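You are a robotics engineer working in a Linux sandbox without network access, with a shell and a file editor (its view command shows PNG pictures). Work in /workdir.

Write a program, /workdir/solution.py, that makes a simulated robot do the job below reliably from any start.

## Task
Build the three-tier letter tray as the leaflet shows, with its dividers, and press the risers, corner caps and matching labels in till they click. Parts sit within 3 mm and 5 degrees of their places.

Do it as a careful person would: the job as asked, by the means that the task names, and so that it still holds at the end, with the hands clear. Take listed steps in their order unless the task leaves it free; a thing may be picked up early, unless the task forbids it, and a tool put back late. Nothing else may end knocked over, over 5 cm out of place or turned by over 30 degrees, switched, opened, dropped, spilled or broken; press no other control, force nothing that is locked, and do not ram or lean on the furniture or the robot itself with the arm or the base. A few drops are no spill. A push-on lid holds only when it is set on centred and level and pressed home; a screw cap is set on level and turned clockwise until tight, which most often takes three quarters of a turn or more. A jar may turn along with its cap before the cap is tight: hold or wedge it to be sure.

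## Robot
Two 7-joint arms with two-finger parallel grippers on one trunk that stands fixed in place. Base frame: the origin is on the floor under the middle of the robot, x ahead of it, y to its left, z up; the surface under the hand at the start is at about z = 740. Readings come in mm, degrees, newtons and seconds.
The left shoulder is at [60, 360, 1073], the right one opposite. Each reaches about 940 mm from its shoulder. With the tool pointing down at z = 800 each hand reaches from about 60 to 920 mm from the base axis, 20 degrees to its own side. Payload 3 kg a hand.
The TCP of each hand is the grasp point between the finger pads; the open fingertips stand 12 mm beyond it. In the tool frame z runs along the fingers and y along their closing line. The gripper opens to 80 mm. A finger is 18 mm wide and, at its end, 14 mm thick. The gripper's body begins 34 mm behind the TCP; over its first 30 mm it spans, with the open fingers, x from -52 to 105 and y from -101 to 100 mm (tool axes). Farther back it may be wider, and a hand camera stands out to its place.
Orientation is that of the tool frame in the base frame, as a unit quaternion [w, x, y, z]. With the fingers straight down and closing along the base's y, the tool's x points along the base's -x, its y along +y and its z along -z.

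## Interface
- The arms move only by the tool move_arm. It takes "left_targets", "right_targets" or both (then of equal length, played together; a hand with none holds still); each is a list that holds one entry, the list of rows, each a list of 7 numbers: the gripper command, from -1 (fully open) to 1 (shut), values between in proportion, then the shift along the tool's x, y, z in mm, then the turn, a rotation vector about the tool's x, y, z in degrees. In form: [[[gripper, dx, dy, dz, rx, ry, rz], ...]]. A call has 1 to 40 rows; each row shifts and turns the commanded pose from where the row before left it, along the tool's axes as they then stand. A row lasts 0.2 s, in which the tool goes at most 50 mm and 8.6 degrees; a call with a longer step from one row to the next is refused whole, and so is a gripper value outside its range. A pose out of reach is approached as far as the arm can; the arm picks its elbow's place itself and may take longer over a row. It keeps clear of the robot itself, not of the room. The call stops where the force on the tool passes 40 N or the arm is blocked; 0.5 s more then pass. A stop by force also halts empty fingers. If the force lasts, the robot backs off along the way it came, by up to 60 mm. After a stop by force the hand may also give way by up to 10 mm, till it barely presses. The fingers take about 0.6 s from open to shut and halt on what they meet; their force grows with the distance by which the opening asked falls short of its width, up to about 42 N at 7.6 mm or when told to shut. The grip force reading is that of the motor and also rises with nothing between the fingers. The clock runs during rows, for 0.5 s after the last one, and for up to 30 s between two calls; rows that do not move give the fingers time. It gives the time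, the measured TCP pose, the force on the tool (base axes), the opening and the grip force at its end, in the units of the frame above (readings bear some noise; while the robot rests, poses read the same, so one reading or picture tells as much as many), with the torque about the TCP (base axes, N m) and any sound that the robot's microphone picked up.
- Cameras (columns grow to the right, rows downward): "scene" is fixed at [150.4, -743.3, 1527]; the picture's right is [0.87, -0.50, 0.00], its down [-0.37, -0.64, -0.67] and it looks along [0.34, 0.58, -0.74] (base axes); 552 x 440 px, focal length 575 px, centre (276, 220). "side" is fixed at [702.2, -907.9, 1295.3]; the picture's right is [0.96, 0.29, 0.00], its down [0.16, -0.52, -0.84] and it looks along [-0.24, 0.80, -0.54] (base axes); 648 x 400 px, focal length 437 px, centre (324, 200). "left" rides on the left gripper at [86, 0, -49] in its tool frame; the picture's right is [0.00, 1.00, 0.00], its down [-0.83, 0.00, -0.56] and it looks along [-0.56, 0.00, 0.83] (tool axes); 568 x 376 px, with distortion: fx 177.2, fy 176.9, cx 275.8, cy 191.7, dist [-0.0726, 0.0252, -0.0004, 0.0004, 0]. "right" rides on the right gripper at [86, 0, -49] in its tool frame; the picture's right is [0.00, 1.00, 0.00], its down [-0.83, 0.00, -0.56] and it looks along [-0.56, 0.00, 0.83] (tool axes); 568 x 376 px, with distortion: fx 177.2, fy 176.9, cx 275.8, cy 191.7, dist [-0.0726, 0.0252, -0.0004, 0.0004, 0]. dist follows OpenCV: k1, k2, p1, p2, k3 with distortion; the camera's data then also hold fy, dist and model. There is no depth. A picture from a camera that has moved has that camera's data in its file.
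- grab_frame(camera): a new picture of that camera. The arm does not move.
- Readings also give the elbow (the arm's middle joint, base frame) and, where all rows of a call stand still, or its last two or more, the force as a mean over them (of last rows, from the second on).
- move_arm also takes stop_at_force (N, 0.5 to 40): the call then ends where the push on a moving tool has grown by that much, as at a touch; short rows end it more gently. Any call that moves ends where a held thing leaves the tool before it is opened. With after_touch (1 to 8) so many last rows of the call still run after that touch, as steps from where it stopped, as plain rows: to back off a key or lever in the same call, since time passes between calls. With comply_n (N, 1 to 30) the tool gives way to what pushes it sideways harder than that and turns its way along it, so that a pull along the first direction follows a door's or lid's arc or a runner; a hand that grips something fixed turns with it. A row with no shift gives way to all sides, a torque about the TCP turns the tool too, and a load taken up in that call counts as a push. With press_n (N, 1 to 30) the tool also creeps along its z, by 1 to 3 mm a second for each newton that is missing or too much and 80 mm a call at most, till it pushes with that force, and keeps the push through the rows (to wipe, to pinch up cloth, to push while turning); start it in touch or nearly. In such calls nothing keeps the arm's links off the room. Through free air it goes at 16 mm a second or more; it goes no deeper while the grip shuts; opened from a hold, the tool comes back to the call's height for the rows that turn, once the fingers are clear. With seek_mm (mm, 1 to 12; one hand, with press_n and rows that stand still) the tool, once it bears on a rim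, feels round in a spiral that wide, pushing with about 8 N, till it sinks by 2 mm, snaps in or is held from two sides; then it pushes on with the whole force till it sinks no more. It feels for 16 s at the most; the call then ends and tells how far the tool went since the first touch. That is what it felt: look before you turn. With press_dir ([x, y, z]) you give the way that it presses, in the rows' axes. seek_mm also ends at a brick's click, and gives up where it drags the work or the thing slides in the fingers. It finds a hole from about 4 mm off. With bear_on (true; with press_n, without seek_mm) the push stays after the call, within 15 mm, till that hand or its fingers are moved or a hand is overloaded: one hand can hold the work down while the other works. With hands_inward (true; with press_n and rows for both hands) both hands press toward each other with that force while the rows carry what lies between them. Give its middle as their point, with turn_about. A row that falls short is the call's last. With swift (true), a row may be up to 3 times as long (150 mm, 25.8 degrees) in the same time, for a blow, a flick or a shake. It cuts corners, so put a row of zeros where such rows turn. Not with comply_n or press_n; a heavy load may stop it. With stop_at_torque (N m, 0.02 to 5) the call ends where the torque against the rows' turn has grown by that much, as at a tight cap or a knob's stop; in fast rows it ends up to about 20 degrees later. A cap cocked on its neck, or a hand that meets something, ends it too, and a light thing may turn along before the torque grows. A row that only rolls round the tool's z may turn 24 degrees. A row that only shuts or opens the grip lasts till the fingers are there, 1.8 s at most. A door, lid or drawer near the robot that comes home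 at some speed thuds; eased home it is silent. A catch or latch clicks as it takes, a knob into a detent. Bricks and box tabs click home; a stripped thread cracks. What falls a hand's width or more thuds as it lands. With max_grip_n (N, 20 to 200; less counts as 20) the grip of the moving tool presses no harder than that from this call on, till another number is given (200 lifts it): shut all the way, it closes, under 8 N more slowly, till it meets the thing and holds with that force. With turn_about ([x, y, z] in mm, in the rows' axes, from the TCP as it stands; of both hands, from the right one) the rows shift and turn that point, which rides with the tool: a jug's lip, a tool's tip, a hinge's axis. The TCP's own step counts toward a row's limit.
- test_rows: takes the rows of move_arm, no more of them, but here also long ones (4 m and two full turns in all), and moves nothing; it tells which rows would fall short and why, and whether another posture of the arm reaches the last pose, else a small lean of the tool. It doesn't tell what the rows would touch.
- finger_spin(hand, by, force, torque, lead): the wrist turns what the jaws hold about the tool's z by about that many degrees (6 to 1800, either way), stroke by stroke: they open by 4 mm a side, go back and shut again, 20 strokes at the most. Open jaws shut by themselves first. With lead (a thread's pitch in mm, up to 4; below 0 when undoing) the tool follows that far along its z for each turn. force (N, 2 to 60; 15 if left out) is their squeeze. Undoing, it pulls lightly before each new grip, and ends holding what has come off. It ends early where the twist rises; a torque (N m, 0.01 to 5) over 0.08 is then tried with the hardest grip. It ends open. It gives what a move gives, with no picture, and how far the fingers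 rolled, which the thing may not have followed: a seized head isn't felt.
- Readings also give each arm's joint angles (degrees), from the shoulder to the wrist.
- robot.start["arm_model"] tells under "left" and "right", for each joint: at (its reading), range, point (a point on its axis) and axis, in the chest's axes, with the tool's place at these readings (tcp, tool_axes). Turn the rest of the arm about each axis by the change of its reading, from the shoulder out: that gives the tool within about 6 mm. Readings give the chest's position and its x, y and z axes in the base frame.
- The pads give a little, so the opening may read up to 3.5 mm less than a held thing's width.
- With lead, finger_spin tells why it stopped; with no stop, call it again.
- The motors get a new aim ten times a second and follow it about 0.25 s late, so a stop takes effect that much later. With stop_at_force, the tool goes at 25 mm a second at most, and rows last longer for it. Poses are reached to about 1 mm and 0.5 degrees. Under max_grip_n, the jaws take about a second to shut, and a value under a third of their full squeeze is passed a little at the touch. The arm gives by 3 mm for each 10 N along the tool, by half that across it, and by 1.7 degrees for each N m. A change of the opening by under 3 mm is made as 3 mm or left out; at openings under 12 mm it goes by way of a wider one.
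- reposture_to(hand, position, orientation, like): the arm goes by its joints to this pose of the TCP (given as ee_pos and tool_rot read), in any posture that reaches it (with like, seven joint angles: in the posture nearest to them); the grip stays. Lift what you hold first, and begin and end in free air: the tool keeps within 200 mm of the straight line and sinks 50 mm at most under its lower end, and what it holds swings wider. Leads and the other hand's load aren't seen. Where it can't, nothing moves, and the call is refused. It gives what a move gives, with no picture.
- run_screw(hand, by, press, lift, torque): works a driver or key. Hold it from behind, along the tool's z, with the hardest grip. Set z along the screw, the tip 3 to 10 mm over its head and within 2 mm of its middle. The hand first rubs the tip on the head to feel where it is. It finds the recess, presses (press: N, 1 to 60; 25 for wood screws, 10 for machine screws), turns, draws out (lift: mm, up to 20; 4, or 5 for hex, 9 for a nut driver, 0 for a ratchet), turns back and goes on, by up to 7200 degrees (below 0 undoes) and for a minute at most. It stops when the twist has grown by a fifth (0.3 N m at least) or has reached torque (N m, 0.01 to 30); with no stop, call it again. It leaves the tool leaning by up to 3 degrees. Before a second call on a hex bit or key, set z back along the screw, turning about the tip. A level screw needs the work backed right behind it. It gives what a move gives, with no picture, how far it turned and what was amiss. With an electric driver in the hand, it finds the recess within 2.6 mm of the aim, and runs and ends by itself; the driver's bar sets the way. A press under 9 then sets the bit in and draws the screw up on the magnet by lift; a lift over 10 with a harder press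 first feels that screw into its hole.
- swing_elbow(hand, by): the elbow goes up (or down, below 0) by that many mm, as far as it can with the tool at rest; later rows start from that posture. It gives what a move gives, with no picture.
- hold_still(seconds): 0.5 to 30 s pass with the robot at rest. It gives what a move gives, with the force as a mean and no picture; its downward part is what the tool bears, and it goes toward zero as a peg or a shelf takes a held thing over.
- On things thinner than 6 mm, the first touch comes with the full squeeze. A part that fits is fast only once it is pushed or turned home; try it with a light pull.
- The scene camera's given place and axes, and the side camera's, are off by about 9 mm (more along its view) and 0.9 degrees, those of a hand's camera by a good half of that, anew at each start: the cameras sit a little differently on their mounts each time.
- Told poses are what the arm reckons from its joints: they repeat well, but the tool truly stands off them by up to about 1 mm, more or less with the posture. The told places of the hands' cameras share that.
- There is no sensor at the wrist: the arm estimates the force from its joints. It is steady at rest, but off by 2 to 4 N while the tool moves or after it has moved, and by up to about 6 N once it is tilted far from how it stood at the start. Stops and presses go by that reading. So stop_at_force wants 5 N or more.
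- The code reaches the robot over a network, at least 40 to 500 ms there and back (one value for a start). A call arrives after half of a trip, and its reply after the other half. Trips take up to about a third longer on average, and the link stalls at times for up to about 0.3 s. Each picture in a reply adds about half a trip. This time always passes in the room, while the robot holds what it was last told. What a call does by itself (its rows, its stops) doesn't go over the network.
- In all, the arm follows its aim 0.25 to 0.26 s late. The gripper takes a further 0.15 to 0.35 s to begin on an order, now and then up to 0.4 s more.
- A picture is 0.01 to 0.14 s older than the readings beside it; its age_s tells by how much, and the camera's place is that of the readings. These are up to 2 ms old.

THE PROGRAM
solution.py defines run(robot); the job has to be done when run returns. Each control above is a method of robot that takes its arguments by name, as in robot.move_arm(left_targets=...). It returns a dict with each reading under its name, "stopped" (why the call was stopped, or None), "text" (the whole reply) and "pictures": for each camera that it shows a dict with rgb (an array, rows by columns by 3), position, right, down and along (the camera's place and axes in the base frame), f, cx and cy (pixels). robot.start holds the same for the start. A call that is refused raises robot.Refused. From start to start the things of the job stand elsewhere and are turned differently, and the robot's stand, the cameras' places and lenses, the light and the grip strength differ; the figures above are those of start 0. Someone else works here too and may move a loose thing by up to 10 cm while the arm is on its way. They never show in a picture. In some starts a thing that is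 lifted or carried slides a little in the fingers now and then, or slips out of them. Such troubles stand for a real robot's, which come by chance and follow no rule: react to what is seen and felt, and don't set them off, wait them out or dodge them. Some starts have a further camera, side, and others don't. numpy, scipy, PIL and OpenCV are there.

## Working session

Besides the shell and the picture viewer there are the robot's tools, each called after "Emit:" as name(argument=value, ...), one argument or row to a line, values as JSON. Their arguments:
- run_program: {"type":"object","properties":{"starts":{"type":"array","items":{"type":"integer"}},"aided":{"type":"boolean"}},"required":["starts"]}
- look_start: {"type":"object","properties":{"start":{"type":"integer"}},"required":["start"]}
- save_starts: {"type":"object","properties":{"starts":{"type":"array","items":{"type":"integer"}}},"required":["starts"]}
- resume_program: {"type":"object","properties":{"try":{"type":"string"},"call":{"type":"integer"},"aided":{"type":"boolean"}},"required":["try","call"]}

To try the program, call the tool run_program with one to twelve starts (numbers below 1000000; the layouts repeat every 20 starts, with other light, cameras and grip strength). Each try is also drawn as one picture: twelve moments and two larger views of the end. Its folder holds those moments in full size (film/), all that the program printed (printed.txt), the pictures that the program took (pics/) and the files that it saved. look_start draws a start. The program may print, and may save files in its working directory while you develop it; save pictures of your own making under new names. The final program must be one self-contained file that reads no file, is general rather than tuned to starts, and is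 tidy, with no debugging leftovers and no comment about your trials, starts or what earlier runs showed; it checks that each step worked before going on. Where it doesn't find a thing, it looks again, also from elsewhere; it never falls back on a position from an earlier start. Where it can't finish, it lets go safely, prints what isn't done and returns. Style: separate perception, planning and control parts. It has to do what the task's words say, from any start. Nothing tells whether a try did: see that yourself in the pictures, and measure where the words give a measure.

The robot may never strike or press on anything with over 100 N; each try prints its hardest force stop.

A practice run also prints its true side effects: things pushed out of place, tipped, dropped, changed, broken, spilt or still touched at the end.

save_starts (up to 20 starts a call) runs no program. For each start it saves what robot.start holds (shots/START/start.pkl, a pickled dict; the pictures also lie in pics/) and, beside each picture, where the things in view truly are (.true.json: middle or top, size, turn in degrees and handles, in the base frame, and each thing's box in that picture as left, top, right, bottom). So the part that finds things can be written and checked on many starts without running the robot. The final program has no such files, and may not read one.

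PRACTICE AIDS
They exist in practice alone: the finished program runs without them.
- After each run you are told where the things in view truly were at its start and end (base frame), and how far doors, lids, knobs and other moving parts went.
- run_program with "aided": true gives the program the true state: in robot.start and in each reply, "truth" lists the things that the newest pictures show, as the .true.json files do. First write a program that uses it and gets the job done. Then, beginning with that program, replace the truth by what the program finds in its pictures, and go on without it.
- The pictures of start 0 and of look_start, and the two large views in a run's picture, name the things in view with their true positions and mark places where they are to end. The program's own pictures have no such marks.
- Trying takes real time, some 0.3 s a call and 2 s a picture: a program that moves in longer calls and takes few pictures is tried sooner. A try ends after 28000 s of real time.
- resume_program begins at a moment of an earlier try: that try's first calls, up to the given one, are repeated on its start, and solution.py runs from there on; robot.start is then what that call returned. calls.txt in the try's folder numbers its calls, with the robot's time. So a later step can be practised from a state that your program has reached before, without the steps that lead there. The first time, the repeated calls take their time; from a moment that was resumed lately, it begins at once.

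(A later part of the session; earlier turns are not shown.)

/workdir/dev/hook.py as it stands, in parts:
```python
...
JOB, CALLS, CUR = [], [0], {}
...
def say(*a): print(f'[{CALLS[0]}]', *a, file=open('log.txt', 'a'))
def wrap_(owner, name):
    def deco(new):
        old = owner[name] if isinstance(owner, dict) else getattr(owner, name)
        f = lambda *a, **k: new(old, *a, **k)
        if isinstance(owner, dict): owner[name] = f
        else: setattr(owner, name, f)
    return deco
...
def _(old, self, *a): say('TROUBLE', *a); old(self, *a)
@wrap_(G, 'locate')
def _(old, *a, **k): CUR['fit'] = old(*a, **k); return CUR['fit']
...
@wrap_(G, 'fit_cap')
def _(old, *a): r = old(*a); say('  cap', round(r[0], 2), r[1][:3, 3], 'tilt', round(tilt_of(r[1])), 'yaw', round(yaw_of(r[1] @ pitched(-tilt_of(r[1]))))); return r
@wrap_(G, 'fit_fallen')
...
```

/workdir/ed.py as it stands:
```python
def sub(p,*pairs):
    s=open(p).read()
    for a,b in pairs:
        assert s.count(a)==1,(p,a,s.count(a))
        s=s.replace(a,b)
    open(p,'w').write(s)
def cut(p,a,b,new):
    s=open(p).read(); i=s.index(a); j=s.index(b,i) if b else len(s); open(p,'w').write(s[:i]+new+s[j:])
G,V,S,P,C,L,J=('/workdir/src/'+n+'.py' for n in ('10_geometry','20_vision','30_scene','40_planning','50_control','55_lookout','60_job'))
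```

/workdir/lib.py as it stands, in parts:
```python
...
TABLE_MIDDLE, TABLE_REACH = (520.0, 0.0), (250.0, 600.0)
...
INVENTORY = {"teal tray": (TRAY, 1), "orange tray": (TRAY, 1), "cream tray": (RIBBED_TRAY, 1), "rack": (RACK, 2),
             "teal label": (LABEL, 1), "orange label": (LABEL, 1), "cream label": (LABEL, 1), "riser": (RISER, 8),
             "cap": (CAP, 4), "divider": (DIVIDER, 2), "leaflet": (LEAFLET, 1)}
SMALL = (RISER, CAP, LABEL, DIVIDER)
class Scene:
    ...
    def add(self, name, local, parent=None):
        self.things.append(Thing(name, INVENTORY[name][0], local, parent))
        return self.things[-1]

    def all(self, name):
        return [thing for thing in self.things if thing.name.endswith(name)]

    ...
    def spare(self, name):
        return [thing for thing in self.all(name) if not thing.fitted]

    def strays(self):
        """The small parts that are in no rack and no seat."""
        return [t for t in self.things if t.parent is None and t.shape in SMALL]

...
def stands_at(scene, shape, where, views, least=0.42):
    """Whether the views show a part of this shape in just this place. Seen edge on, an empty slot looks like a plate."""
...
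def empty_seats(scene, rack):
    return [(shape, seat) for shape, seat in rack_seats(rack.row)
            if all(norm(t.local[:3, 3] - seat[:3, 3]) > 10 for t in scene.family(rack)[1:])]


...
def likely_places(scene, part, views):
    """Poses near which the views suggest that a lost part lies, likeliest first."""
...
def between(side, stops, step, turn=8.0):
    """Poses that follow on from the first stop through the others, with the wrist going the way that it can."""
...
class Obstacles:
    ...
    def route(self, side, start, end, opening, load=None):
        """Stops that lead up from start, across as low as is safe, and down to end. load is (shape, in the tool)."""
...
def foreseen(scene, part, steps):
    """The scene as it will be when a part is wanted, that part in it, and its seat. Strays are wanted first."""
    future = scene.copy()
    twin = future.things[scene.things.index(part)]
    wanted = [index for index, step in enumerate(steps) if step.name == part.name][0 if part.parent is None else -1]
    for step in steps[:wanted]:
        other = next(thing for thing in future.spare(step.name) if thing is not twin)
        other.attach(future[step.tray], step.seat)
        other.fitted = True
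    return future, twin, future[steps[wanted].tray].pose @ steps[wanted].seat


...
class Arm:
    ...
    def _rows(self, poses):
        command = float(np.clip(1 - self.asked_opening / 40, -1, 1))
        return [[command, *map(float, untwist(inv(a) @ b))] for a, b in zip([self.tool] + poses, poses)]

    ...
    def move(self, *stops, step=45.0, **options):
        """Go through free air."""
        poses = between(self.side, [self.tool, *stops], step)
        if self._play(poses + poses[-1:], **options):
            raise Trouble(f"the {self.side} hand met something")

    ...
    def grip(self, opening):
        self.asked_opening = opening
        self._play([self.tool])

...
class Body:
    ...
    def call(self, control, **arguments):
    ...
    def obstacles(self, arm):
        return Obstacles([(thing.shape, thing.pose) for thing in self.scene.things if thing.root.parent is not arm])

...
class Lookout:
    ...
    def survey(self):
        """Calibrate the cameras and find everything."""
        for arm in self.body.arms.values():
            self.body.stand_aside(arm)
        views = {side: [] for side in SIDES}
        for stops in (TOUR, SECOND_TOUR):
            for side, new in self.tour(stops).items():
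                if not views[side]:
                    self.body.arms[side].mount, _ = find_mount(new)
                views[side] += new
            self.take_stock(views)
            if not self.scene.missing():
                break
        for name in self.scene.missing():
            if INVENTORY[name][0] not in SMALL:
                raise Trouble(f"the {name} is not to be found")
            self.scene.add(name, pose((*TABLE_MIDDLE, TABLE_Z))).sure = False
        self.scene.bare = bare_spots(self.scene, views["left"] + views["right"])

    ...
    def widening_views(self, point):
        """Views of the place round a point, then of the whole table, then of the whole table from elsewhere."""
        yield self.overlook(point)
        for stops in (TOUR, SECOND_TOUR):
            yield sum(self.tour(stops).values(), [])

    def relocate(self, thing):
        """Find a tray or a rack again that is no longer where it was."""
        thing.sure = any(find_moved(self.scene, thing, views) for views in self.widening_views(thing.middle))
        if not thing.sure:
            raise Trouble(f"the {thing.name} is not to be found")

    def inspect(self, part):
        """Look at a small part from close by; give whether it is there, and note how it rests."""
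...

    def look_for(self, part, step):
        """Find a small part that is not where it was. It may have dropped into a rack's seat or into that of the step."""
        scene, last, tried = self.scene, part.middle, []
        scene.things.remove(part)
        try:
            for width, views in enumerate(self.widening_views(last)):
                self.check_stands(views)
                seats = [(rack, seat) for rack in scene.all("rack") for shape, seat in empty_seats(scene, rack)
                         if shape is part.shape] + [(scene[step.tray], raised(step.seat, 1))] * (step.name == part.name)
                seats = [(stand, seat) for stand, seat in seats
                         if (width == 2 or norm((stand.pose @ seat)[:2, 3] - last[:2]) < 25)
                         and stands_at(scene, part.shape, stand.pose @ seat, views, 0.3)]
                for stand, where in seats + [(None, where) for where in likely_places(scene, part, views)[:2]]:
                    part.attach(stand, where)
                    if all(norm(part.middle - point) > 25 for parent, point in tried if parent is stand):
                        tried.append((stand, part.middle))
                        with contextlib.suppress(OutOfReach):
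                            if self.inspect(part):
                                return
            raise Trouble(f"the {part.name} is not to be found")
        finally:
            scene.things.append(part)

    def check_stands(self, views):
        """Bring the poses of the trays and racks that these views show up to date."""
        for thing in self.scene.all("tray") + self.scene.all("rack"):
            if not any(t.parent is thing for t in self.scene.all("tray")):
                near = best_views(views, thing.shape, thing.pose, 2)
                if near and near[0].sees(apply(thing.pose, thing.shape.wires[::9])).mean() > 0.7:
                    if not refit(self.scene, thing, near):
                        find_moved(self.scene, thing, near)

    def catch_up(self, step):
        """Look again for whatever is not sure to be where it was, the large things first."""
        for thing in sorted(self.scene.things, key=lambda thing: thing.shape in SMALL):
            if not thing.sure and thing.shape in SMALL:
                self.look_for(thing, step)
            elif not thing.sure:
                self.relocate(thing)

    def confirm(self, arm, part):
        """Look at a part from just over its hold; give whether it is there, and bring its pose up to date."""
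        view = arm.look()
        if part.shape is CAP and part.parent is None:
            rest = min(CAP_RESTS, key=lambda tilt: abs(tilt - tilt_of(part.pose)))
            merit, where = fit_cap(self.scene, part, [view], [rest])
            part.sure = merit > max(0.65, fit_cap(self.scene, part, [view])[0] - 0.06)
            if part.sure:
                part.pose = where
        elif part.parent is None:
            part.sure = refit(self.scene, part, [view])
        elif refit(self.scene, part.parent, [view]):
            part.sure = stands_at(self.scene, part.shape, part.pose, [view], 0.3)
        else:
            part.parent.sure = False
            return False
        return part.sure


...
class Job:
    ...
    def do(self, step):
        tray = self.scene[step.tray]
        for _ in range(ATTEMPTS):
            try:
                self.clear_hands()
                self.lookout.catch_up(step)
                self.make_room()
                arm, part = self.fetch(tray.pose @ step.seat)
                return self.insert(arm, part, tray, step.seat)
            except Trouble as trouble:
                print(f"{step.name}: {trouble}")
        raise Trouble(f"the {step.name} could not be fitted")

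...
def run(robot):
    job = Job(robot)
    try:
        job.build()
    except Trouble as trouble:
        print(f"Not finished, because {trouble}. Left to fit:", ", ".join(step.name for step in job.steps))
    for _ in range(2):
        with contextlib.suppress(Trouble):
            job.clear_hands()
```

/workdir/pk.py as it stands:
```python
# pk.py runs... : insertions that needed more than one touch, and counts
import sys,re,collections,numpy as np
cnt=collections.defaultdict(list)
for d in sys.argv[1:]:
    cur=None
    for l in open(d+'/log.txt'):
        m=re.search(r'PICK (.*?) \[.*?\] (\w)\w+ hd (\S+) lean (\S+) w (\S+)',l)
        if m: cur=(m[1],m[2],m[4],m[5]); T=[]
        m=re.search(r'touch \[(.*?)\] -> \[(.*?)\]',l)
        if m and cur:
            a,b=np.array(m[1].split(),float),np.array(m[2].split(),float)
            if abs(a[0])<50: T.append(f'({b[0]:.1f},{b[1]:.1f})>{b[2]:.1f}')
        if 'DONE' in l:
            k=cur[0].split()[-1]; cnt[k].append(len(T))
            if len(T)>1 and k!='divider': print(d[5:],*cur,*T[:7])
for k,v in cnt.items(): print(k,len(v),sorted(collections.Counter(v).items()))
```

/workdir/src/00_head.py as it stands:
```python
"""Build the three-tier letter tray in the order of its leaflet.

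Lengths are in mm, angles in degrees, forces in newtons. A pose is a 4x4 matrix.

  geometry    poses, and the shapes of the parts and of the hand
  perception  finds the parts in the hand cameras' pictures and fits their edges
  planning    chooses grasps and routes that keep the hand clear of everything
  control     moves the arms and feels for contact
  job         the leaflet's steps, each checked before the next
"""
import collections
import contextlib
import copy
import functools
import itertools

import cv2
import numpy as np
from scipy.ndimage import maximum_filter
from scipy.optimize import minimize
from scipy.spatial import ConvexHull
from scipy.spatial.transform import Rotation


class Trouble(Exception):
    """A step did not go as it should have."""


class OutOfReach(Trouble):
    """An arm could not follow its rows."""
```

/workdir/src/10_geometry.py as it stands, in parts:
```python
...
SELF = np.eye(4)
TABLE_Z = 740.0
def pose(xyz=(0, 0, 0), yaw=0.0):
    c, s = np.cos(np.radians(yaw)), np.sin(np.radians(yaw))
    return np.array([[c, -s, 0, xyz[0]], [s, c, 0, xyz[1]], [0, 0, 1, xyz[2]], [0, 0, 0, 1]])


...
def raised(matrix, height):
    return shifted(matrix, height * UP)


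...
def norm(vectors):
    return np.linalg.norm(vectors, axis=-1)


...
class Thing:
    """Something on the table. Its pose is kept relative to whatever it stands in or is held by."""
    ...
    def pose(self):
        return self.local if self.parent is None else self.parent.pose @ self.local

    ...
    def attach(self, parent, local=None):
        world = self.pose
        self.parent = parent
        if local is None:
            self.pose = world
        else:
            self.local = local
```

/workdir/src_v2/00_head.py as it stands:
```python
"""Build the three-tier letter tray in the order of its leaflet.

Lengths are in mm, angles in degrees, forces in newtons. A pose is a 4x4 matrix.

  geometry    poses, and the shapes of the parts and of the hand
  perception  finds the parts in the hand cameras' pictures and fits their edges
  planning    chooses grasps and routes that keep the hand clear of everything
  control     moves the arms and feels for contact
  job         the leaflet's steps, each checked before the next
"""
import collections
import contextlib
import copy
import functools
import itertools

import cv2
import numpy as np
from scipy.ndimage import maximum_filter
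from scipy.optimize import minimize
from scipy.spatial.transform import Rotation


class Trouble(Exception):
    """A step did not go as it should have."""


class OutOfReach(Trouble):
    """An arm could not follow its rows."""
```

```bash
cd /workdir && python - <<'EOF'
from ed import *
sub('/workdir/src/00_head.py',('''    """An arm could not follow its rows."""
''','''    """An arm could not follow its rows."""


class Lost(Exception):
    """The job cannot go on."""
'''))
cut(L,'    def look_for(','    def check_stands','''    def look_for(self, name, last, step):
        """Find a small part, last seen near a point, and add it to the scene. It may also have dropped into a seat."""
        scene, tried = self.scene, []
        part = Thing(name, INVENTORY[name][0], SELF)
        for width, views in enumerate(self.widening_views(last)):
            self.check_stands(views)
            seats = [(rack, seat) for rack in scene.all("rack") for shape, seat in empty_seats(scene, rack)
                     if shape is part.shape] + [(scene[step.tray], raised(step.seat, 1))] * (step.name == name)
            seats = [(stand, seat) for stand, seat in seats
                     if (width == 2 or norm((stand.pose @ seat)[:2, 3] - last[:2]) < 25)
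                     and stands_at(scene, part.shape, stand.pose @ seat, views, 0.3)]
            for stand, where in seats + [(None, where) for where in likely_places(scene, part, views)[:3]]:
                part.attach(stand, where)
                if all(norm(part.middle - point) > 25 for parent, point in tried if parent is stand):
                    tried.append((stand, part.middle))
                    with contextlib.suppress(OutOfReach):
                        if self.inspect(part):
                            return scene.things.append(part)

''')
cut(L,'    def catch_up(','    def confirm','''    def catch_up(self, step):
        """Look again for whatever is not sure to be where it was, the large things first, and for what the step lacks."""
        for thing in sorted(self.scene.things, key=lambda thing: thing.shape in SMALL):
            if not thing.sure and thing.shape in SMALL:
                self.scene.things.remove(thing)
                self.look_for(thing.name, thing.middle, step)
            elif not thing.sure:
                self.relocate(thing)
        if not self.scene.spare(step.name):
            self.look_for(step.name, np.array([*TABLE_MIDDLE, TABLE_Z]), step)
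        if not self.scene.spare(step.name):
            raise Lost(f"the {step.name} is not to be found")

''')
sub(L,('''                raise Trouble(f"the {name} is not to be found")
            self.scene.add(name, pose((*TABLE_MIDDLE, TABLE_Z))).sure = False
''','''                raise Lost(f"the {name} is not to be found")
'''),('raise Trouble(f"the {thing.name} is not to be found")','raise Lost(f"the {thing.name} is not to be found")'))
sub(P,('''        other = next(thing for thing in future.spare(step.name) if thing is not twin)
        other.attach(future[step.tray], step.seat)
        other.fitted = True
''','''        for other in [thing for thing in future.spare(step.name) if thing is not twin][:1]:
            other.attach(future[step.tray], step.seat)
            other.fitted = True
'''))
sub(J,('raise Trouble(f"the {step.name} could not be fitted")','raise Lost(f"the {step.name} could not be fitted")'),
('''    except Trouble as trouble:
        print(f"Not finished''','''    except (Trouble, Lost) as trouble:
        print(f"Not finished'''),('contextlib.suppress(Trouble):\n            job','contextlib.suppress(Trouble, Lost):\n            job'))
sub('/workdir/dev/hook.py',("@wrap_(G, 'locate')","@wrap_(Lost, '__init__')\ndef _(old, self, *a): say('TROUBLE LOST', *a); old(self, *a)\n@wrap_(G, 'locate')"),
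("def _(old, *a): r = old(*a); say('  cap'","def _(old, *a): r = old(*a); say('  cap'"))
EOF
cat > dev/drops.py <<'EOF'

# dev only: let go of parts on purpose during a carry, to practise recovery
DROP = dict(riser=0.2, label=0.4, cap=0.3, divider=0.4, tray=0.0)
@wrap_(Job, '__init__')
def _(old, self, robot):
    old(self, robot); CUR['rng'] = np.random.default_rng(int(abs(robot.start['pictures']['left']['rgb'].astype(int).sum())) + globals().get('SALT', 0)); CUR['dropped'] = set()
@wrap_(Job, 'pick')
def _(old, self, part, plan):
    CUR['drop'] = len(self.steps) not in CUR['dropped'] and CUR['rng'].random() < DROP[part.name.split()[-1]]
    CUR['dropped'].add(len(self.steps)); return old(self, part, plan)
@wrap_(Body, 'travel')
def _(old, self, arm, goal):
    load = self.load(arm)
    if not (load and CUR.get('drop')): return old(self, arm, goal)
    CUR['drop'] = False
    poses = between(arm.side, [arm.tool, *self.obstacles(arm).route(arm.side, arm.tool, goal, arm.opening, (load.shape, load.local))], 45.0)
    k = int(CUR['rng'].integers(1, len(poses))); poses = (poses + poses[-1:] * 3)[:k + 2]
    rows = arm._rows(poses)
    for r in rows[k - 1:]: r[0] = 1 - (arm.hold.width + 14) / 40
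    for first in range(0, len(rows), 40): self.call('move_arm', **{arm.side + '_targets': [rows[first:first + 40]]})
    say('TROUBLE DROP', load.name, poses[k][:3, 3].round())
    arm.move(raised(arm.tool, 30)); arm.grip(0); raise Trouble('let go on purpose')
@wrap_(Job, 'do')
def _(old, self, step):
    try: old(self, step)
    except Lost:
        if 'tray' in step.name: raise
        say('TROUBLE SKIP', step.name)
        for p in [p for p in self.scene.strays() if p.name == step.name][:1]: self.scene.things.remove(p)
EOF
./build.sh dev/hook.py dev/drops.py; python -c "import solution"
```

```text
(no output)
```

Emit:
run_program(
  starts=[0,4,8,10,7,12,14,16],
  aided=true,
)

```text
start 0: the program ran to its end; ended at 2432 s after 1077 calls; force stops 0; side effects: none; picture: runs/023_start0/film.png
truly, at the start (base frame, mm): teal letter tray middle [540.0, -30.0, 756.0], turned -90.0 degrees; orange letter tray middle [617.0, 400.0, 755.0], turned 33.0 degrees; cream letter tray middle [451.0, -414.0, 755.0], turned -173.0 degrees; tray divider middle [578.0, 177.0, 765.0], turned 0.0 degrees; tray divider middle [578.0, -237.0, 765.0], turned 0.0 degrees; aluminium riser middle [375.0, 123.0, 777.0], turned -90.0 degrees; aluminium riser middle [375.0, -183.0, 777.0], turned -90.0 degrees; aluminium riser middle [425.0, 123.0, 777.0], turned -90.0 degrees; aluminium riser middle [425.0, -183.0, 777.0], turned -90.0 degrees; teal label tab middle [372.0, 177.0, 760.0], turned 0.0 degrees; aluminium riser middle [475.0, 123.0, 777.0], turned -90.0 degrees; aluminium riser middle [475.0, -183.0, 777.0], turned -90.0 degrees; aluminium riser middle [525.0, 123.0, 777.0], turned -90.0 degrees; aluminium riser middle [525.0, -183.0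, 777.0], turned -90.0 degrees; orange label tab middle [372.0, -237.0, 760.0], turned 0.0 degrees; corner cap middle [575.0, 123.0, 756.0], turned -90.0 degrees
truly, at the end (base frame, mm): teal letter tray middle [539.0, -30.0, 756.0], turned -90.0 degrees; orange letter tray middle [539.0, -30.0, 829.0], turned -90.0 degrees; cream letter tray middle [539.0, -29.0, 901.0], turned -90.0 degrees; tray divider middle [584.0, -29.0, 909.0], turned -90.0 degrees; tray divider middle [514.0, -30.0, 909.0], turned 90.0 degrees; aluminium riser middle [422.0, 74.0, 747.0], turned -21.0 degrees; aluminium riser middle [447.0, -118.0, 867.0], turned -90.0 degrees; aluminium riser middle [446.0, 58.0, 795.0], turned -58.0 degrees; aluminium riser middle [447.0, -118.0, 795.0], turned -134.0 degrees; teal label tab middle [429.0, -31.0, 762.0], turned -90.0 degrees; aluminium riser middle [446.0, 58.0, 867.0], turned -164.0 degrees; aluminium riser middle [642.0, 59.0, 867.0], turned -130.0 degrees; aluminium riser middle [642.0, 59.0, 795.0], turned -48.0 degrees; aluminium riser middle [643.0, -117.0, 795.0], turned -75.0 degrees; orange label tab middle [429.0, -30.0, 834.0], turned -90.0 degrees; corner cap middle [590.0, 68.0, 749.0], turned 180.0 degrees
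riser: let go on purpose
riser: let go on purpose
riser: let go on purpose
riser: let go on purpose
riser: no riser could be taken from where it was
riser: no riser could be taken from where it was
riser: no riser could be taken from where it was
riser: no riser could be taken from where it was
riser: no riser could be taken from where it was
riser: no riser could be taken from where it was
riser: no riser could be taken from where it was
riser: no riser could be taken from where it was
riser: no riser could be taken from where it was
riser: no riser could be taken from where it was
cream label: let go on purpose
cream label: no cream label could be taken from where it was
cream label: no cream label could be taken from where it was
cream label: no cream label could be taken from where it was
cream label: no cream label could be taken from where it was
cream label: no cream label could be taken from where it was
cream label: no cream label could be taken from where it was
cream label: no cream label could be taken from where it was
cream label: no cream label could be taken from where it was
cream label: no cream label could be taken from where it was
cap: the cap is not where it was
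cap: the cap is not where it was
cap: the cap is not where it was
cap: the cap is not where it was
cap: the cap is not where it was
cap: the cap is not where it was
cap: the cap is not where it was
cap: the cap is not where it was
cap: the cap is not where it was
cap: the cap is not where it was
cap: the cap is not where it was
cap: let go on purpose
cap: no cap could be taken from where it was
cap: no cap could be taken from where it was
cap: no cap could be taken from where it was
cap: no cap could be taken from where it was
cap: no cap could be taken from where it was
cap: no cap could be taken from where it was
cap: no cap could be taken from where it was
cap: no cap could be taken from where it was
cap: no cap could be taken from where it was
cap: no cap could be taken from where it was

start 4: the program ran to its end; ended at 2525 s after 1302 calls; force stops 0; side effects: none; picture: runs/023_start4/film.png
truly, at the start (base frame, mm): teal letter tray middle [490.0, 70.0, 756.0], turned -90.0 degrees; orange letter tray middle [493.0, 456.0, 755.0], turned -92.0 degrees; cream letter tray middle [458.0, -336.0, 755.0], turned -7.0 degrees; tray divider middle [534.0, 260.0, 765.0], turned 1.0 degrees; tray divider middle [528.0, -137.0, 765.0], turned 0.0 degrees; aluminium riser middle [332.0, 202.0, 777.0], turned -89.0 degrees; aluminium riser middle [325.0, -83.0, 777.0], turned -90.0 degrees; aluminium riser middle [382.0, 203.0, 777.0], turned -89.0 degrees; aluminium riser middle [375.0, -83.0, 777.0], turned -90.0 degrees; teal label tab middle [328.0, 256.0, 760.0], turned 1.0 degrees; aluminium riser middle [432.0, 204.0, 777.0], turned -89.0 degrees; aluminium riser middle [425.0, -83.0, 777.0], turned -90.0 degrees; aluminium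 riser middle [482.0, 205.0, 777.0], turned -89.0 degrees; aluminium riser middle [475.0, -83.0, 777.0], turned -90.0 degrees; orange label tab middle [322.0, -137.0, 760.0], turned 0.0 degrees; corner cap middle [524.0, 325.0, 749.0], turned -96.0 degrees
truly, at the end (base frame, mm): teal letter tray middle [477.0, 77.0, 756.0], turned -88.0 degrees; orange letter tray middle [477.0, 76.0, 829.0], turned -88.0 degrees; cream letter tray middle [449.0, 316.0, 782.0], turned -87.0 degrees; tray divider middle [534.0, 258.0, 765.0], turned 1.0 degrees; tray divider middle [528.0, -137.0, 765.0], turned 0.0 degrees; aluminium riser middle [277.0, 200.0, 755.0], turned -89.0 degrees; aluminium riser middle [380.0, 160.0, 867.0], turned -178.0 degrees; aluminium riser middle [380.0, 161.0, 795.0], turned -102.0 degrees; aluminium riser middle [388.0, -16.0, 867.0], turned -119.0 degrees; teal label tab middle [359.0, 127.0, 754.0], turned -72.0 degrees; aluminium riser middle [576.0, 169.0, 795.0], turned -87.0 degrees; aluminium riser middle [576.0, 168.0, 867.0], turned -166.0 degrees; aluminium riser middle [388.0, -15.0, 795.0], turned -177.0 degrees; aluminium riser middle [584.0, -7.0, 795.0], turned -88.0 degrees; orange label tab middle [480.0, 429.0, 754.0], turned 90.0 degrees; corner cap middle [525.0, -83.0, 756.0], turned -90.0 degrees
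teal label: let go on purpose
orange label: let go on purpose
orange label: no orange label could be taken from where it was
orange label: no orange label could be taken from where it was
orange label: no orange label could be taken from where it was
orange label: no orange label could be taken from where it was
orange label: no orange label could be taken from where it was
orange label: no orange label could be taken from where it was
orange label: no orange label could be taken from where it was
orange label: no orange label could be taken from where it was
orange label: no orange label could be taken from where it was
riser: let go on purpose
riser: no riser could be taken from where it was
riser: no riser could be taken from where it was
riser: no riser could be taken from where it was
riser: no riser could be taken from where it was
riser: no riser could be taken from where it was
riser: no riser could be taken from where it was
riser: no riser could be taken from where it was
riser: no riser could be taken from where it was
riser: no riser could be taken from where it was
riser: no riser could be taken from where it was
cream label: let go on purpose

start 8: the program ran to its end; ended at 4223 s after 1985 calls; force stops 0; side effects: none; picture: runs/023_start8/film.png
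truly, at the start (base frame, mm): teal letter tray middle [490.0, 70.0, 756.0], turned -90.0 degrees; orange letter tray middle [511.0, 505.0, 755.0], turned 71.0 degrees; cream letter tray middle [427.0, -389.0, 755.0], turned 122.0 degrees; tray divider middle [528.0, 277.0, 765.0], turned 0.0 degrees; tray divider middle [528.0, -137.0, 765.0], turned 0.0 degrees; aluminium riser middle [325.0, 223.0, 777.0], turned -90.0 degrees; aluminium riser middle [325.0, -83.0, 777.0], turned -90.0 degrees; aluminium riser middle [375.0, 223.0, 777.0], turned -90.0 degrees; aluminium riser middle [375.0, -83.0, 777.0], turned -90.0 degrees; teal label tab middle [322.0, 277.0, 760.0], turned 0.0 degrees; aluminium riser middle [425.0, 223.0, 777.0], turned -90.0 degrees; aluminium riser middle [425.0, -83.0, 777.0], turned -90.0 degrees; aluminium riser middle [475.0, 223.0, 777.0], turned -90.0 degrees; aluminium riser middle [475.0, -83.0, 777.0], turned -90.0 degrees; orange label tab middle [322.0, -137.0, 760.0], turned 0.0 degrees; corner cap middle [508.0, 322.0, 749.0], turned -95.0 degrees
truly, at the end (base frame, mm): teal letter tray middle [441.0, 57.0, 756.0], turned -92.0 degrees; orange letter tray middle [441.0, 56.0, 829.0], turned -92.0 degrees; cream letter tray middle [441.0, 56.0, 901.0], turned -93.0 degrees; tray divider middle [416.0, 57.0, 909.0], turned -93.0 degrees; tray divider middle [486.0, 54.0, 909.0], turned 87.0 degrees; aluminium riser middle [352.0, 148.0, 867.0], turned -166.0 degrees; aluminium riser middle [352.0, 149.0, 795.0], turned 167.0 degrees; aluminium riser middle [548.0, 140.0, 867.0], turned -153.0 degrees; aluminium riser middle [345.0, -27.0, 795.0], turned -167.0 degrees; teal label tab middle [331.0, 61.0, 762.0],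 turned -93.0 degrees; aluminium riser middle [345.0, -28.0, 867.0], turned -62.0 degrees; aluminium riser middle [548.0, 140.0, 795.0], turned -18.0 degrees; aluminium riser middle [540.0, -36.0, 795.0], turned -92.0 degrees; aluminium riser middle [386.0, -44.0, 770.0], turned -29.0 degrees; orange label tab middle [331.0, 61.0, 834.0], turned 88.0 degrees; corner cap middle [548.0, 139.0, 918.0], turned -173.0 degrees
riser: let go on purpose
riser: the riser is awry in the fingers
riser: the riser does not find its seat
riser: let go on purpose
cream label: let go on purpose
cream label: no cream label could be taken from where it was
cream label: no cream label could be taken from where it was
cream label: no cream label could be taken from where it was
cream label: no cream label could be taken from where it was
cream label: no cream label could be taken from where it was
cream label: no cream label could be taken from where it was
cream label: no cream label could be taken from where it was
cream label: no cream label could be taken from where it was
cream label: no cream label could be taken from where it was
cap: the cap is not where it was
cap: the cap is not where it was
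cap: the cap is not where it was
cap: the cap is not where it was
cap: the cap is not where it was
cap: the cap is not where it was
cap: the cap is not where it was
cap: the cap is not where it was
cap: the cap is not where it was
cap: the cap is not where it was
cap: the cap is not where it was
cap: the cap met nothing where its seat should be
cap: the cap is not where it was

start 10: the program crashed; ended at 1723 s after 946 calls; force stops 0; side effects: none; picture: runs/023_start10/film.png
truly, at the start (base frame, mm): teal letter tray middle [519.0, 16.0, 756.0], turned -81.0 degrees; orange letter tray middle [577.0, 415.0, 755.0], turned -109.0 degrees; cream letter tray middle [432.0, -450.0, 755.0], turned -8.0 degrees; tray divider middle [528.0, 227.0, 765.0], turned 0.0 degrees; tray divider middle [528.0, -187.0, 765.0], turned 0.0 degrees; aluminium riser middle [325.0, 173.0, 777.0], turned -90.0 degrees; aluminium riser middle [325.0, -133.0, 777.0], turned -90.0 degrees; aluminium riser middle [375.0, 173.0, 777.0], turned -90.0 degrees; aluminium riser middle [375.0, -133.0, 777.0], turned -90.0 degrees; teal label tab middle [322.0, 227.0, 760.0], turned 0.0 degrees; aluminium riser middle [425.0, 173.0, 777.0], turned -90.0 degrees; aluminium riser middle [425.0, -133.0, 777.0], turned -90.0 degrees; aluminium riser middle [475.0, 173.0, 777.0], turned -90.0 degrees; aluminium riser middle [475.0, -133.0, 777.0], turned -90.0 degrees; orange label tab middle [322.0, -187.0, 760.0], turned 0.0 degrees; corner cap middle [507.0, 255.0, 749.0], turned -63.0 degrees
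truly, at the end (base frame, mm): teal letter tray middle [512.0, 19.0, 756.0], turned -83.0 degrees; orange letter tray middle [512.0, 19.0, 829.0], turned -83.0 degrees; cream letter tray middle [512.0, 19.0, 901.0], turned -83.0 degrees; tray divider middle [528.0, 227.0, 765.0], turned 0.0 degrees; tray divider middle [523.0, -188.0, 765.0], turned 0.0 degrees; aluminium riser middle [604.0, 119.0, 867.0], turned 113.0 degrees; aluminium riser middle [430.0, -79.0, 867.0], turned -174.0 degrees; aluminium riser middle [410.0, 95.0, 867.0], turned -143.0 degrees; aluminium riser middle [626.0, -56.0, 795.0], turned 7.0 degrees; teal label tab middle [403.0, 6.0, 762.0], turned 97.0 degrees; aluminium riser middle [604.0, 119.0, 795.0], turned 82.0 degrees; aluminium riser middle [409.0, 95.0, 795.0], turned -69.0 degrees; aluminium riser middle [566.0, 119.0, 747.0], turned 106.0 degrees; aluminium riser middle [431.0, -80.0, 795.0], turned -58.0 degrees; orange label tab middle [403.0, 6.0, 834.0], turned -83.0 degrees; corner cap middle [409.0, 96.0, 918.0], turned -56.0 degrees
riser: let go on purpose
riser: no riser could be taken from where it was
riser: no riser could be taken from where it was
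riser: no riser could be taken from where it was
riser: no riser could be taken from where it was
riser: no riser could be taken from where it was
riser: no riser could be taken from where it was
riser: no riser could be taken from where it was
riser: no riser could be taken from where it was
riser: no riser could be taken from where it was
riser: no riser could be taken from where it was
cream label: let go on purpose
cap: the cap met nothing where its seat should be
cap: the cap met nothing where its seat should be
cap: the cap is not where it was
cap: the cap is not where it was
cap: the cap is not where it was
cap: the cap met nothing where its seat should be
cap: the cap met nothing where its seat should be
cap: the cap is not where it was
cap: the cap is not where it was
cap: the cap met nothing where its seat should be
Traceback (most recent call last):
  File "solution.py", line 2141, in run
    job.build()
    ~~~~~~~~~^^
  File "solution.py", line 2134, in build
    self.do(self.steps[0])
    ~~~~~~~^^^^^^^^^^^^^^^
  File "solution.py", line 2158, in <lambda>
    f = lambda *a, **k: new(old, *a, **k)
                        ~~~^^^^^^^^^^^^^^
  File "solution.py", line 2264, in _
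    try: old(self, step)
         ~~~^^^^^^^^^^^^
  File "solution.py", line 2124, in do
    self.make_room()
    ~~~~~~~~~~~~~~^^
  File "solution.py", line 2087, in make_room
    if not any(seating_plans(*foreseen(self.scene, part, self.steps))):
                              ~~~~~~~~^^^^^^^^^^^^^^^^^^^^^^^^^^^^^^
  File "solution.py", line 1511, in foreseen
    wanted = [index for index, step in enumerate(steps) if step.name == part.name][0 if part.parent is None else -1]
             ~~~~~~~~~~~~~~~~~~~~~~~~~~~~~~~~~~~~~~~~~~~~~~~~~~~~~~~~~~~~~~~~~~~~~^^^^^^^^^^^^^^^^^^^^^^^^^^^^^^^^^^
IndexError: list index out of range

start 7: the program ran to its end; ended at 3478 s after 1782 calls; force stops 0; side effects: none; picture: runs/023_start7/film.png
truly, at the start (base frame, mm): teal letter tray middle [485.0, -39.0, 756.0], turned -91.0 degrees; orange letter tray middle [587.0, 362.0, 755.0], turned 69.0 degrees; cream letter tray middle [487.0, -444.0, 755.0], turned 92.0 degrees; tray divider middle [528.0, 177.0, 765.0], turned 0.0 degrees; tray divider middle [528.0, -237.0, 765.0], turned 0.0 degrees; aluminium riser middle [325.0, 123.0, 777.0], turned -90.0 degrees; aluminium riser middle [325.0, -183.0, 777.0], turned -90.0 degrees; aluminium riser middle [375.0, 123.0, 777.0], turned -90.0 degrees; aluminium riser middle [375.0, -183.0, 777.0], turned -90.0 degrees; teal label tab middle [322.0, 177.0, 760.0], turned 0.0 degrees; aluminium riser middle [425.0, 123.0, 777.0], turned -90.0 degrees; aluminium riser middle [425.0, -183.0, 777.0], turned -90.0 degrees; aluminium riser middle [475.0, 123.0, 777.0], turned -90.0 degrees; aluminium riser middle [475.0, -183.0, 777.0], turned -90.0 degrees; orange label tab middle [322.0, -237.0,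 760.0], turned 0.0 degrees; corner cap middle [525.0, 123.0, 756.0], turned -90.0 degrees
truly, at the end (base frame, mm): 
riser: let go on purpose
riser: let go on purpose
orange label: let go on purpose
orange label: no orange label could be taken from where it was
orange label: no orange label could be taken from where it was
orange label: no orange label could be taken from where it was
orange label: no orange label could be taken from where it was
orange label: no orange label could be taken from where it was
orange label: no orange label could be taken from where it was
orange label: no orange label could be taken from where it was
orange label: no orange label could be taken from where it was
orange label: no orange label could be taken from where it was
riser: let go on purpose
riser: no riser could be taken from where it was
riser: no riser could be taken from where it was
riser: no riser could be taken from where it was
riser: no riser could be taken from where it was
riser: no riser could be taken from where it was
riser: no riser could be taken from where it was
riser: no riser could be taken from where it was
riser: no riser could be taken from where it was
riser: no riser could be taken from where it was
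riser: no riser could be taken from where it was
cream label: let go on purpose
cap: let go on purpose
cap: the cap has moved
cap: the cap is not where it was
cap: the cap has moved
cap: the cap has moved
cap: the cap has moved
cap: the cap has moved
cap: the cap has moved
cap: the cap has moved
cap: the cap has moved
divider: let go on purpose

start 12: the program ran to its end; ended at 1748 s after 933 calls; force stops 0; side effects: none; picture: runs/023_start12/film.png
truly, at the start (base frame, mm): teal letter tray middle [461.0, 18.0, 756.0], turned -94.0 degrees; orange letter tray middle [531.0, 455.0, 755.0], turned -140.0 degrees; cream letter tray middle [431.0, -371.0, 755.0], turned -15.0 degrees; tray divider middle [532.0, 222.0, 765.0], turned -1.0 degrees; tray divider middle [528.0, -187.0, 765.0], turned 0.0 degrees; aluminium riser middle [328.0, 172.0, 777.0], turned -91.0 degrees; aluminium riser middle [325.0, -133.0, 777.0], turned -90.0 degrees; aluminium riser middle [378.0, 171.0, 777.0], turned -91.0 degrees; aluminium riser middle [375.0, -133.0, 777.0], turned -90.0 degrees; teal label tab middle [326.0, 226.0, 760.0], turned -1.0 degrees; aluminium riser middle [428.0, 170.0, 777.0], turned -91.0 degrees; aluminium riser middle [425.0, -133.0, 777.0], turned -90.0 degrees; aluminium riser middle [478.0, 169.0, 777.0], turned -91.0 degrees; aluminium riser middle [475.0, -133.0, 777.0], turned -90.0 degrees; orange label tab middle [322.0, -187.0, 760.0], turned 0.0 degrees; corner cap middle [484.0, 257.0, 749.0], turned 141.0 degrees
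truly, at the end (base frame, mm): teal letter tray middle [459.0, 19.0, 756.0], turned -95.0 degrees; orange letter tray middle [459.0, 18.0, 829.0], turned -95.0 degrees; cream letter tray middle [460.0, 18.0, 901.0], turned -95.0 degrees; tray divider middle [489.0, 127.0, 741.0], turned -1.0 degrees; tray divider middle [435.0, 20.0, 909.0], turned 85.0 degrees; aluminium riser middle [374.0, 114.0, 867.0], turned -66.0 degrees; aluminium riser middle [360.0, -62.0, 867.0], turned 56.0 degrees; aluminium riser middle [374.0, 114.0, 795.0], turned -96.0 degrees; aluminium riser middle [570.0, 98.0, 867.0], turned -95.0 degrees; teal label tab middle [331.0, 207.0, 768.0], turned -10.0 degrees; aluminium riser middle [359.0, -61.0, 795.0], turned -97.0 degrees; aluminium riser middle [555.0, -78.0, 867.0], turned -140.0 degrees; aluminium riser middle [569.0, 98.0, 795.0], turned 25.0 degrees; aluminium riser middle [555.0, -78.0, 795.0], turned -95.0 degrees; orange label tab middle [256.0, -139.0, 754.0], turned 57.0 degrees; corner cap middle [374.0, 113.0, 918.0], turned 62.0 degrees
teal label: let go on purpose
orange label: let go on purpose
orange label: no orange label could be taken from where it was
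orange label: no orange label could be taken from where it was
orange label: no orange label could be taken from where it was
orange label: no orange label could be taken from where it was
orange label: no orange label could be taken from where it was
orange label: no orange label could be taken from where it was
orange label: no orange label could be taken from where it was
orange label: no orange label could be taken from where it was
orange label: no orange label could be taken from where it was
cap: let go on purpose
divider: let go on purpose
divider: no divider could be taken from where it was
divider: no divider could be taken from where it was
divider: no divider could be taken from where it was
divider: no divider could be taken from where it was
divider: no divider could be taken from where it was
divider: no divider could be taken from where it was
divider: no divider could be taken from where it was
divider: no divider could be taken from where it was
divider: no divider could be taken from where it was
divider: no divider could be taken from where it was

start 14: the program crashed; ended at 2621 s after 1544 calls; force stops 1, the hardest at 41 N; side effects: tray label mid on the floor; picture: runs/023_start14/film.png
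truly, at the start (base frame, mm): teal letter tray middle [455.0, -25.0, 756.0], turned -97.0 degrees; orange letter tray middle [471.0, 381.0, 755.0], turned 153.0 degrees; cream letter tray middle [463.0, -430.0, 755.0], turned 79.0 degrees; tray divider middle [528.0, 177.0, 765.0], turned 0.0 degrees; tray divider middle [528.0, -237.0, 765.0], turned 0.0 degrees; aluminium riser middle [325.0, 123.0, 777.0], turned -90.0 degrees; aluminium riser middle [325.0, -183.0, 777.0], turned -90.0 degrees; aluminium riser middle [375.0, 123.0, 777.0], turned -90.0 degrees; aluminium riser middle [375.0, -183.0, 777.0], turned -90.0 degrees; teal label tab middle [322.0, 177.0, 760.0], turned 0.0 degrees; aluminium riser middle [425.0, 123.0, 777.0], turned -90.0 degrees; aluminium riser middle [425.0, -183.0, 777.0], turned -90.0 degrees; aluminium riser middle [475.0, 123.0, 777.0], turned -90.0 degrees; aluminium riser middle [475.0, -183.0, 777.0], turned -90.0 degrees; orange label tab middle [322.0, -237.0, 760.0], turned 0.0 degrees; corner cap middle [525.0, 123.0, 756.0], turned -90.0 degrees
truly, at the end (base frame, mm): teal letter tray middle [454.0, -24.0, 756.0], turned -97.0 degrees; orange letter tray middle [454.0, -24.0, 829.0], turned -97.0 degrees; cream letter tray middle [454.0, -24.0, 901.0], turned -97.0 degrees; tray divider middle [528.0, 177.0, 765.0], turned 0.0 degrees; tray divider middle [528.0, -237.0, 765.0], turned 0.0 degrees; aluminium riser middle [568.0, 50.0, 795.0], turned -173.0 degrees; aluminium riser middle [373.0, 75.0, 867.0], turned -67.0 degrees; aluminium riser middle [385.0, 98.0, 758.0], turned 3.0 degrees; aluminium riser middle [351.0, -100.0, 867.0], turned -67.0 degrees; teal label tab middle [345.0, -10.0, 762.0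], turned -98.0 degrees; aluminium riser middle [373.0, 75.0, 795.0], turned -97.0 degrees; aluminium riser middle [568.0, 50.0, 867.0], turned 7.0 degrees; aluminium riser middle [351.0, -100.0, 795.0], turned 24.0 degrees; aluminium riser middle [546.0, -125.0, 795.0], turned 36.0 degrees; orange label tab middle [169.0, -547.0, 2.0], turned -28.0 degrees; corner cap middle [351.0, -99.0, 918.0], turned -51.0 degrees
teal label: the cap is not where it was
riser: let go on purpose
orange label: let go on purpose
cream label: let go on purpose
cream label: no cream label could be taken from where it was
cream label: no cream label could be taken from where it was
cream label: no cream label could be taken from where it was
cream label: no cream label could be taken from where it was
cream label: no cream label could be taken from where it was
cream label: no cream label could be taken from where it was
cream label: no cream label could be taken from where it was
cream label: no cream label could be taken from where it was
cream label: no cream label could be taken from where it was
cap: the cap has moved
cap: the cap met nothing where its seat should be
cap: the cap met nothing where its seat should be
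cap: the cap met nothing where its seat should be
cap: the cap is not where it was
cap: the cap met nothing where its seat should be
cap: the cap is not where it was
cap: the cap is not where it was
cap: the cap met nothing where its seat should be
cap: the cap is not where it was
cap: the cap met nothing where its seat should be
Traceback (most recent call last):
  File "solution.py", line 2141, in run
    job.build()
    ~~~~~~~~~^^
  File "solution.py", line 2134, in build
    self.do(self.steps[0])
    ~~~~~~~^^^^^^^^^^^^^^^
  File "solution.py", line 2158, in <lambda>
    f = lambda *a, **k: new(old, *a, **k)
                        ~~~^^^^^^^^^^^^^^
  File "solution.py", line 2264, in _
    try: old(self, step)
         ~~~^^^^^^^^^^^^
  File "solution.py", line 2124, in do
    self.make_room()
    ~~~~~~~~~~~~~~^^
  File "solution.py", line 2087, in make_room
    if not any(seating_plans(*foreseen(self.scene, part, self.steps))):
                              ~~~~~~~~^^^^^^^^^^^^^^^^^^^^^^^^^^^^^^
  File "solution.py", line 1511, in foreseen
    wanted = [index for index, step in enumerate(steps) if step.name == part.name][0 if part.parent is None else -1]
             ~~~~~~~~~~~~~~~~~~~~~~~~~~~~~~~~~~~~~~~~~~~~~~~~~~~~~~~~~~~~~~~~~~~~~^^^^^^^^^^^^^^^^^^^^^^^^^^^^^^^^^^
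IndexError: list index out of range

start 16: the program ran to its end; ended at 1520 s after 848 calls; force stops 60, the hardest at 73 N; side effects: tray plug on the floor; tray mid is still touched; tray label low is still touched; picture: runs/023_start16/film.png
truly, at the start (base frame, mm): teal letter tray middle [479.0, 19.0, 756.0], turned -85.0 degrees; orange letter tray middle [500.0, 464.0, 755.0], turned 116.0 degrees; cream letter tray middle [441.0, -418.0, 755.0], turned 17.0 degrees; tray divider middle [525.0, 217.0, 765.0], turned -1.0 degrees; tray divider middle [538.0, -180.0, 765.0], turned -1.0 degrees; aluminium riser middle [321.0, 167.0, 777.0], turned -91.0 degrees; aluminium riser middle [336.0, -121.0, 777.0], turned -91.0 degrees; aluminium riser middle [371.0, 166.0, 777.0], turned -91.0 degrees; aluminium riser middle [386.0, -122.0, 777.0], turned -91.0 degrees; teal label tab middle [319.0, 221.0, 760.0], turned -1.0 degrees; aluminium riser middle [421.0, 165.0, 777.0], turned -91.0 degrees; aluminium riser middle [436.0, -123.0, 777.0], turned -91.0 degrees; aluminium riser middle [471.0, 164.0, 777.0], turned -91.0 degrees; aluminium riser middle [486.0, -125.0, 777.0], turned -91.0 degrees; orange label tab middle [332.0, -175.0, 760.0], turned -1.0 degrees; corner cap middle [521.0, 163.0, 756.0], turned -91.0 degrees
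truly, at the end (base frame, mm): teal letter tray middle [472.0, 326.0, 756.0], turned -94.0 degrees; orange letter tray middle [472.0, 327.0, 829.0], turned -94.0 degrees; cream letter tray middle [441.0, -418.0, 755.0], turned 17.0 degrees; tray divider middle [530.0, 492.0, 765.0], turned -5.0 degrees; tray divider middle [538.0, -180.0, 765.0], turned -1.0 degrees; aluminium riser middle [309.0, 220.0, 747.0], turned 6.0 degrees; aluminium riser middle [336.0, -121.0, 777.0], turned -91.0 degrees; aluminium riser middle [591.0, 535.0, 747.0], turned -6.0 degrees; aluminium riser middle [386.0, 421.0, 795.0], turned 71.0 degrees; teal label tab middle [362.0, 334.0, 838.0], turned -93.0 degrees; aluminium riser middle [341.0, 418.0, 747.0], turned 85.0 degrees; aluminium riser middle [373.0, 246.0, 795.0], turned -147.0 degrees; aluminium riser middle [582.0, 406.0, 795.0], turned 24.0 degrees; aluminium riser middle [568.0, 231.0, 795.0], turned -169.0 degrees; orange label tab middle [351.0, -70.0, 754.0], turned -47.0 degrees; corner cap middle [572.0, 452.0, 764.0], turned -170.0 degrees
en from where it was
teal label: no teal label could be taken from where it was
riser: let go on purpose
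riser: the riser is awry in the fingers
orange label: let go on purpose
orange label: the orange label does not find its seat
orange label: the left hand met something
orange label: the left hand met something
orange label: the left hand met something
orange label: the left hand met something
orange label: the left hand met something
orange label: the left hand met something
orange label: the left hand met something
orange label: the left hand met something
riser: the left hand met something
riser: the left hand met something
riser: the left hand met something
riser: the left hand met something
riser: the left hand met something
riser: the left hand met something
riser: the left hand met something
riser: the left hand met something
riser: the left hand met something
riser: the left hand met something
riser: the left hand met something
riser: the left hand met something
riser: the left hand met something
riser: the left hand met something
riser: the left hand met something
riser: the left hand met something
riser: the left hand met something
riser: the left hand met something
riser: the left hand met something
riser: the left hand met something
riser: the left hand met something
riser: the left hand met something
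riser: the left hand met something
riser: the left hand met something
riser: the left hand met something
riser: the left hand met something
riser: the left hand met something
riser: the left hand met something
riser: the left hand met something
riser: the left hand met something
riser: the left hand met something
riser: the left hand met something
riser: the left hand met something
riser: the left hand met something
riser: the left hand met something
riser: the left hand met something
riser: the left hand met something
riser: the left hand met something
riser: the left hand met something
riser: the left hand met something
cream tray: the left hand met something
cream tray: the left hand met something
cream tray: the left hand met something
cream tray: the left hand met something
cream tray: the left hand met something
cream tray: the left hand met something
cream tray: the left hand met something
cream tray: the left hand met something
cream tray: the left hand met something
cream tray: the left hand met something
Not finished, because the cream tray could not be fitted. Left to fit: cream tray, cream label, cap, cap, cap, cap, divider, divider
```

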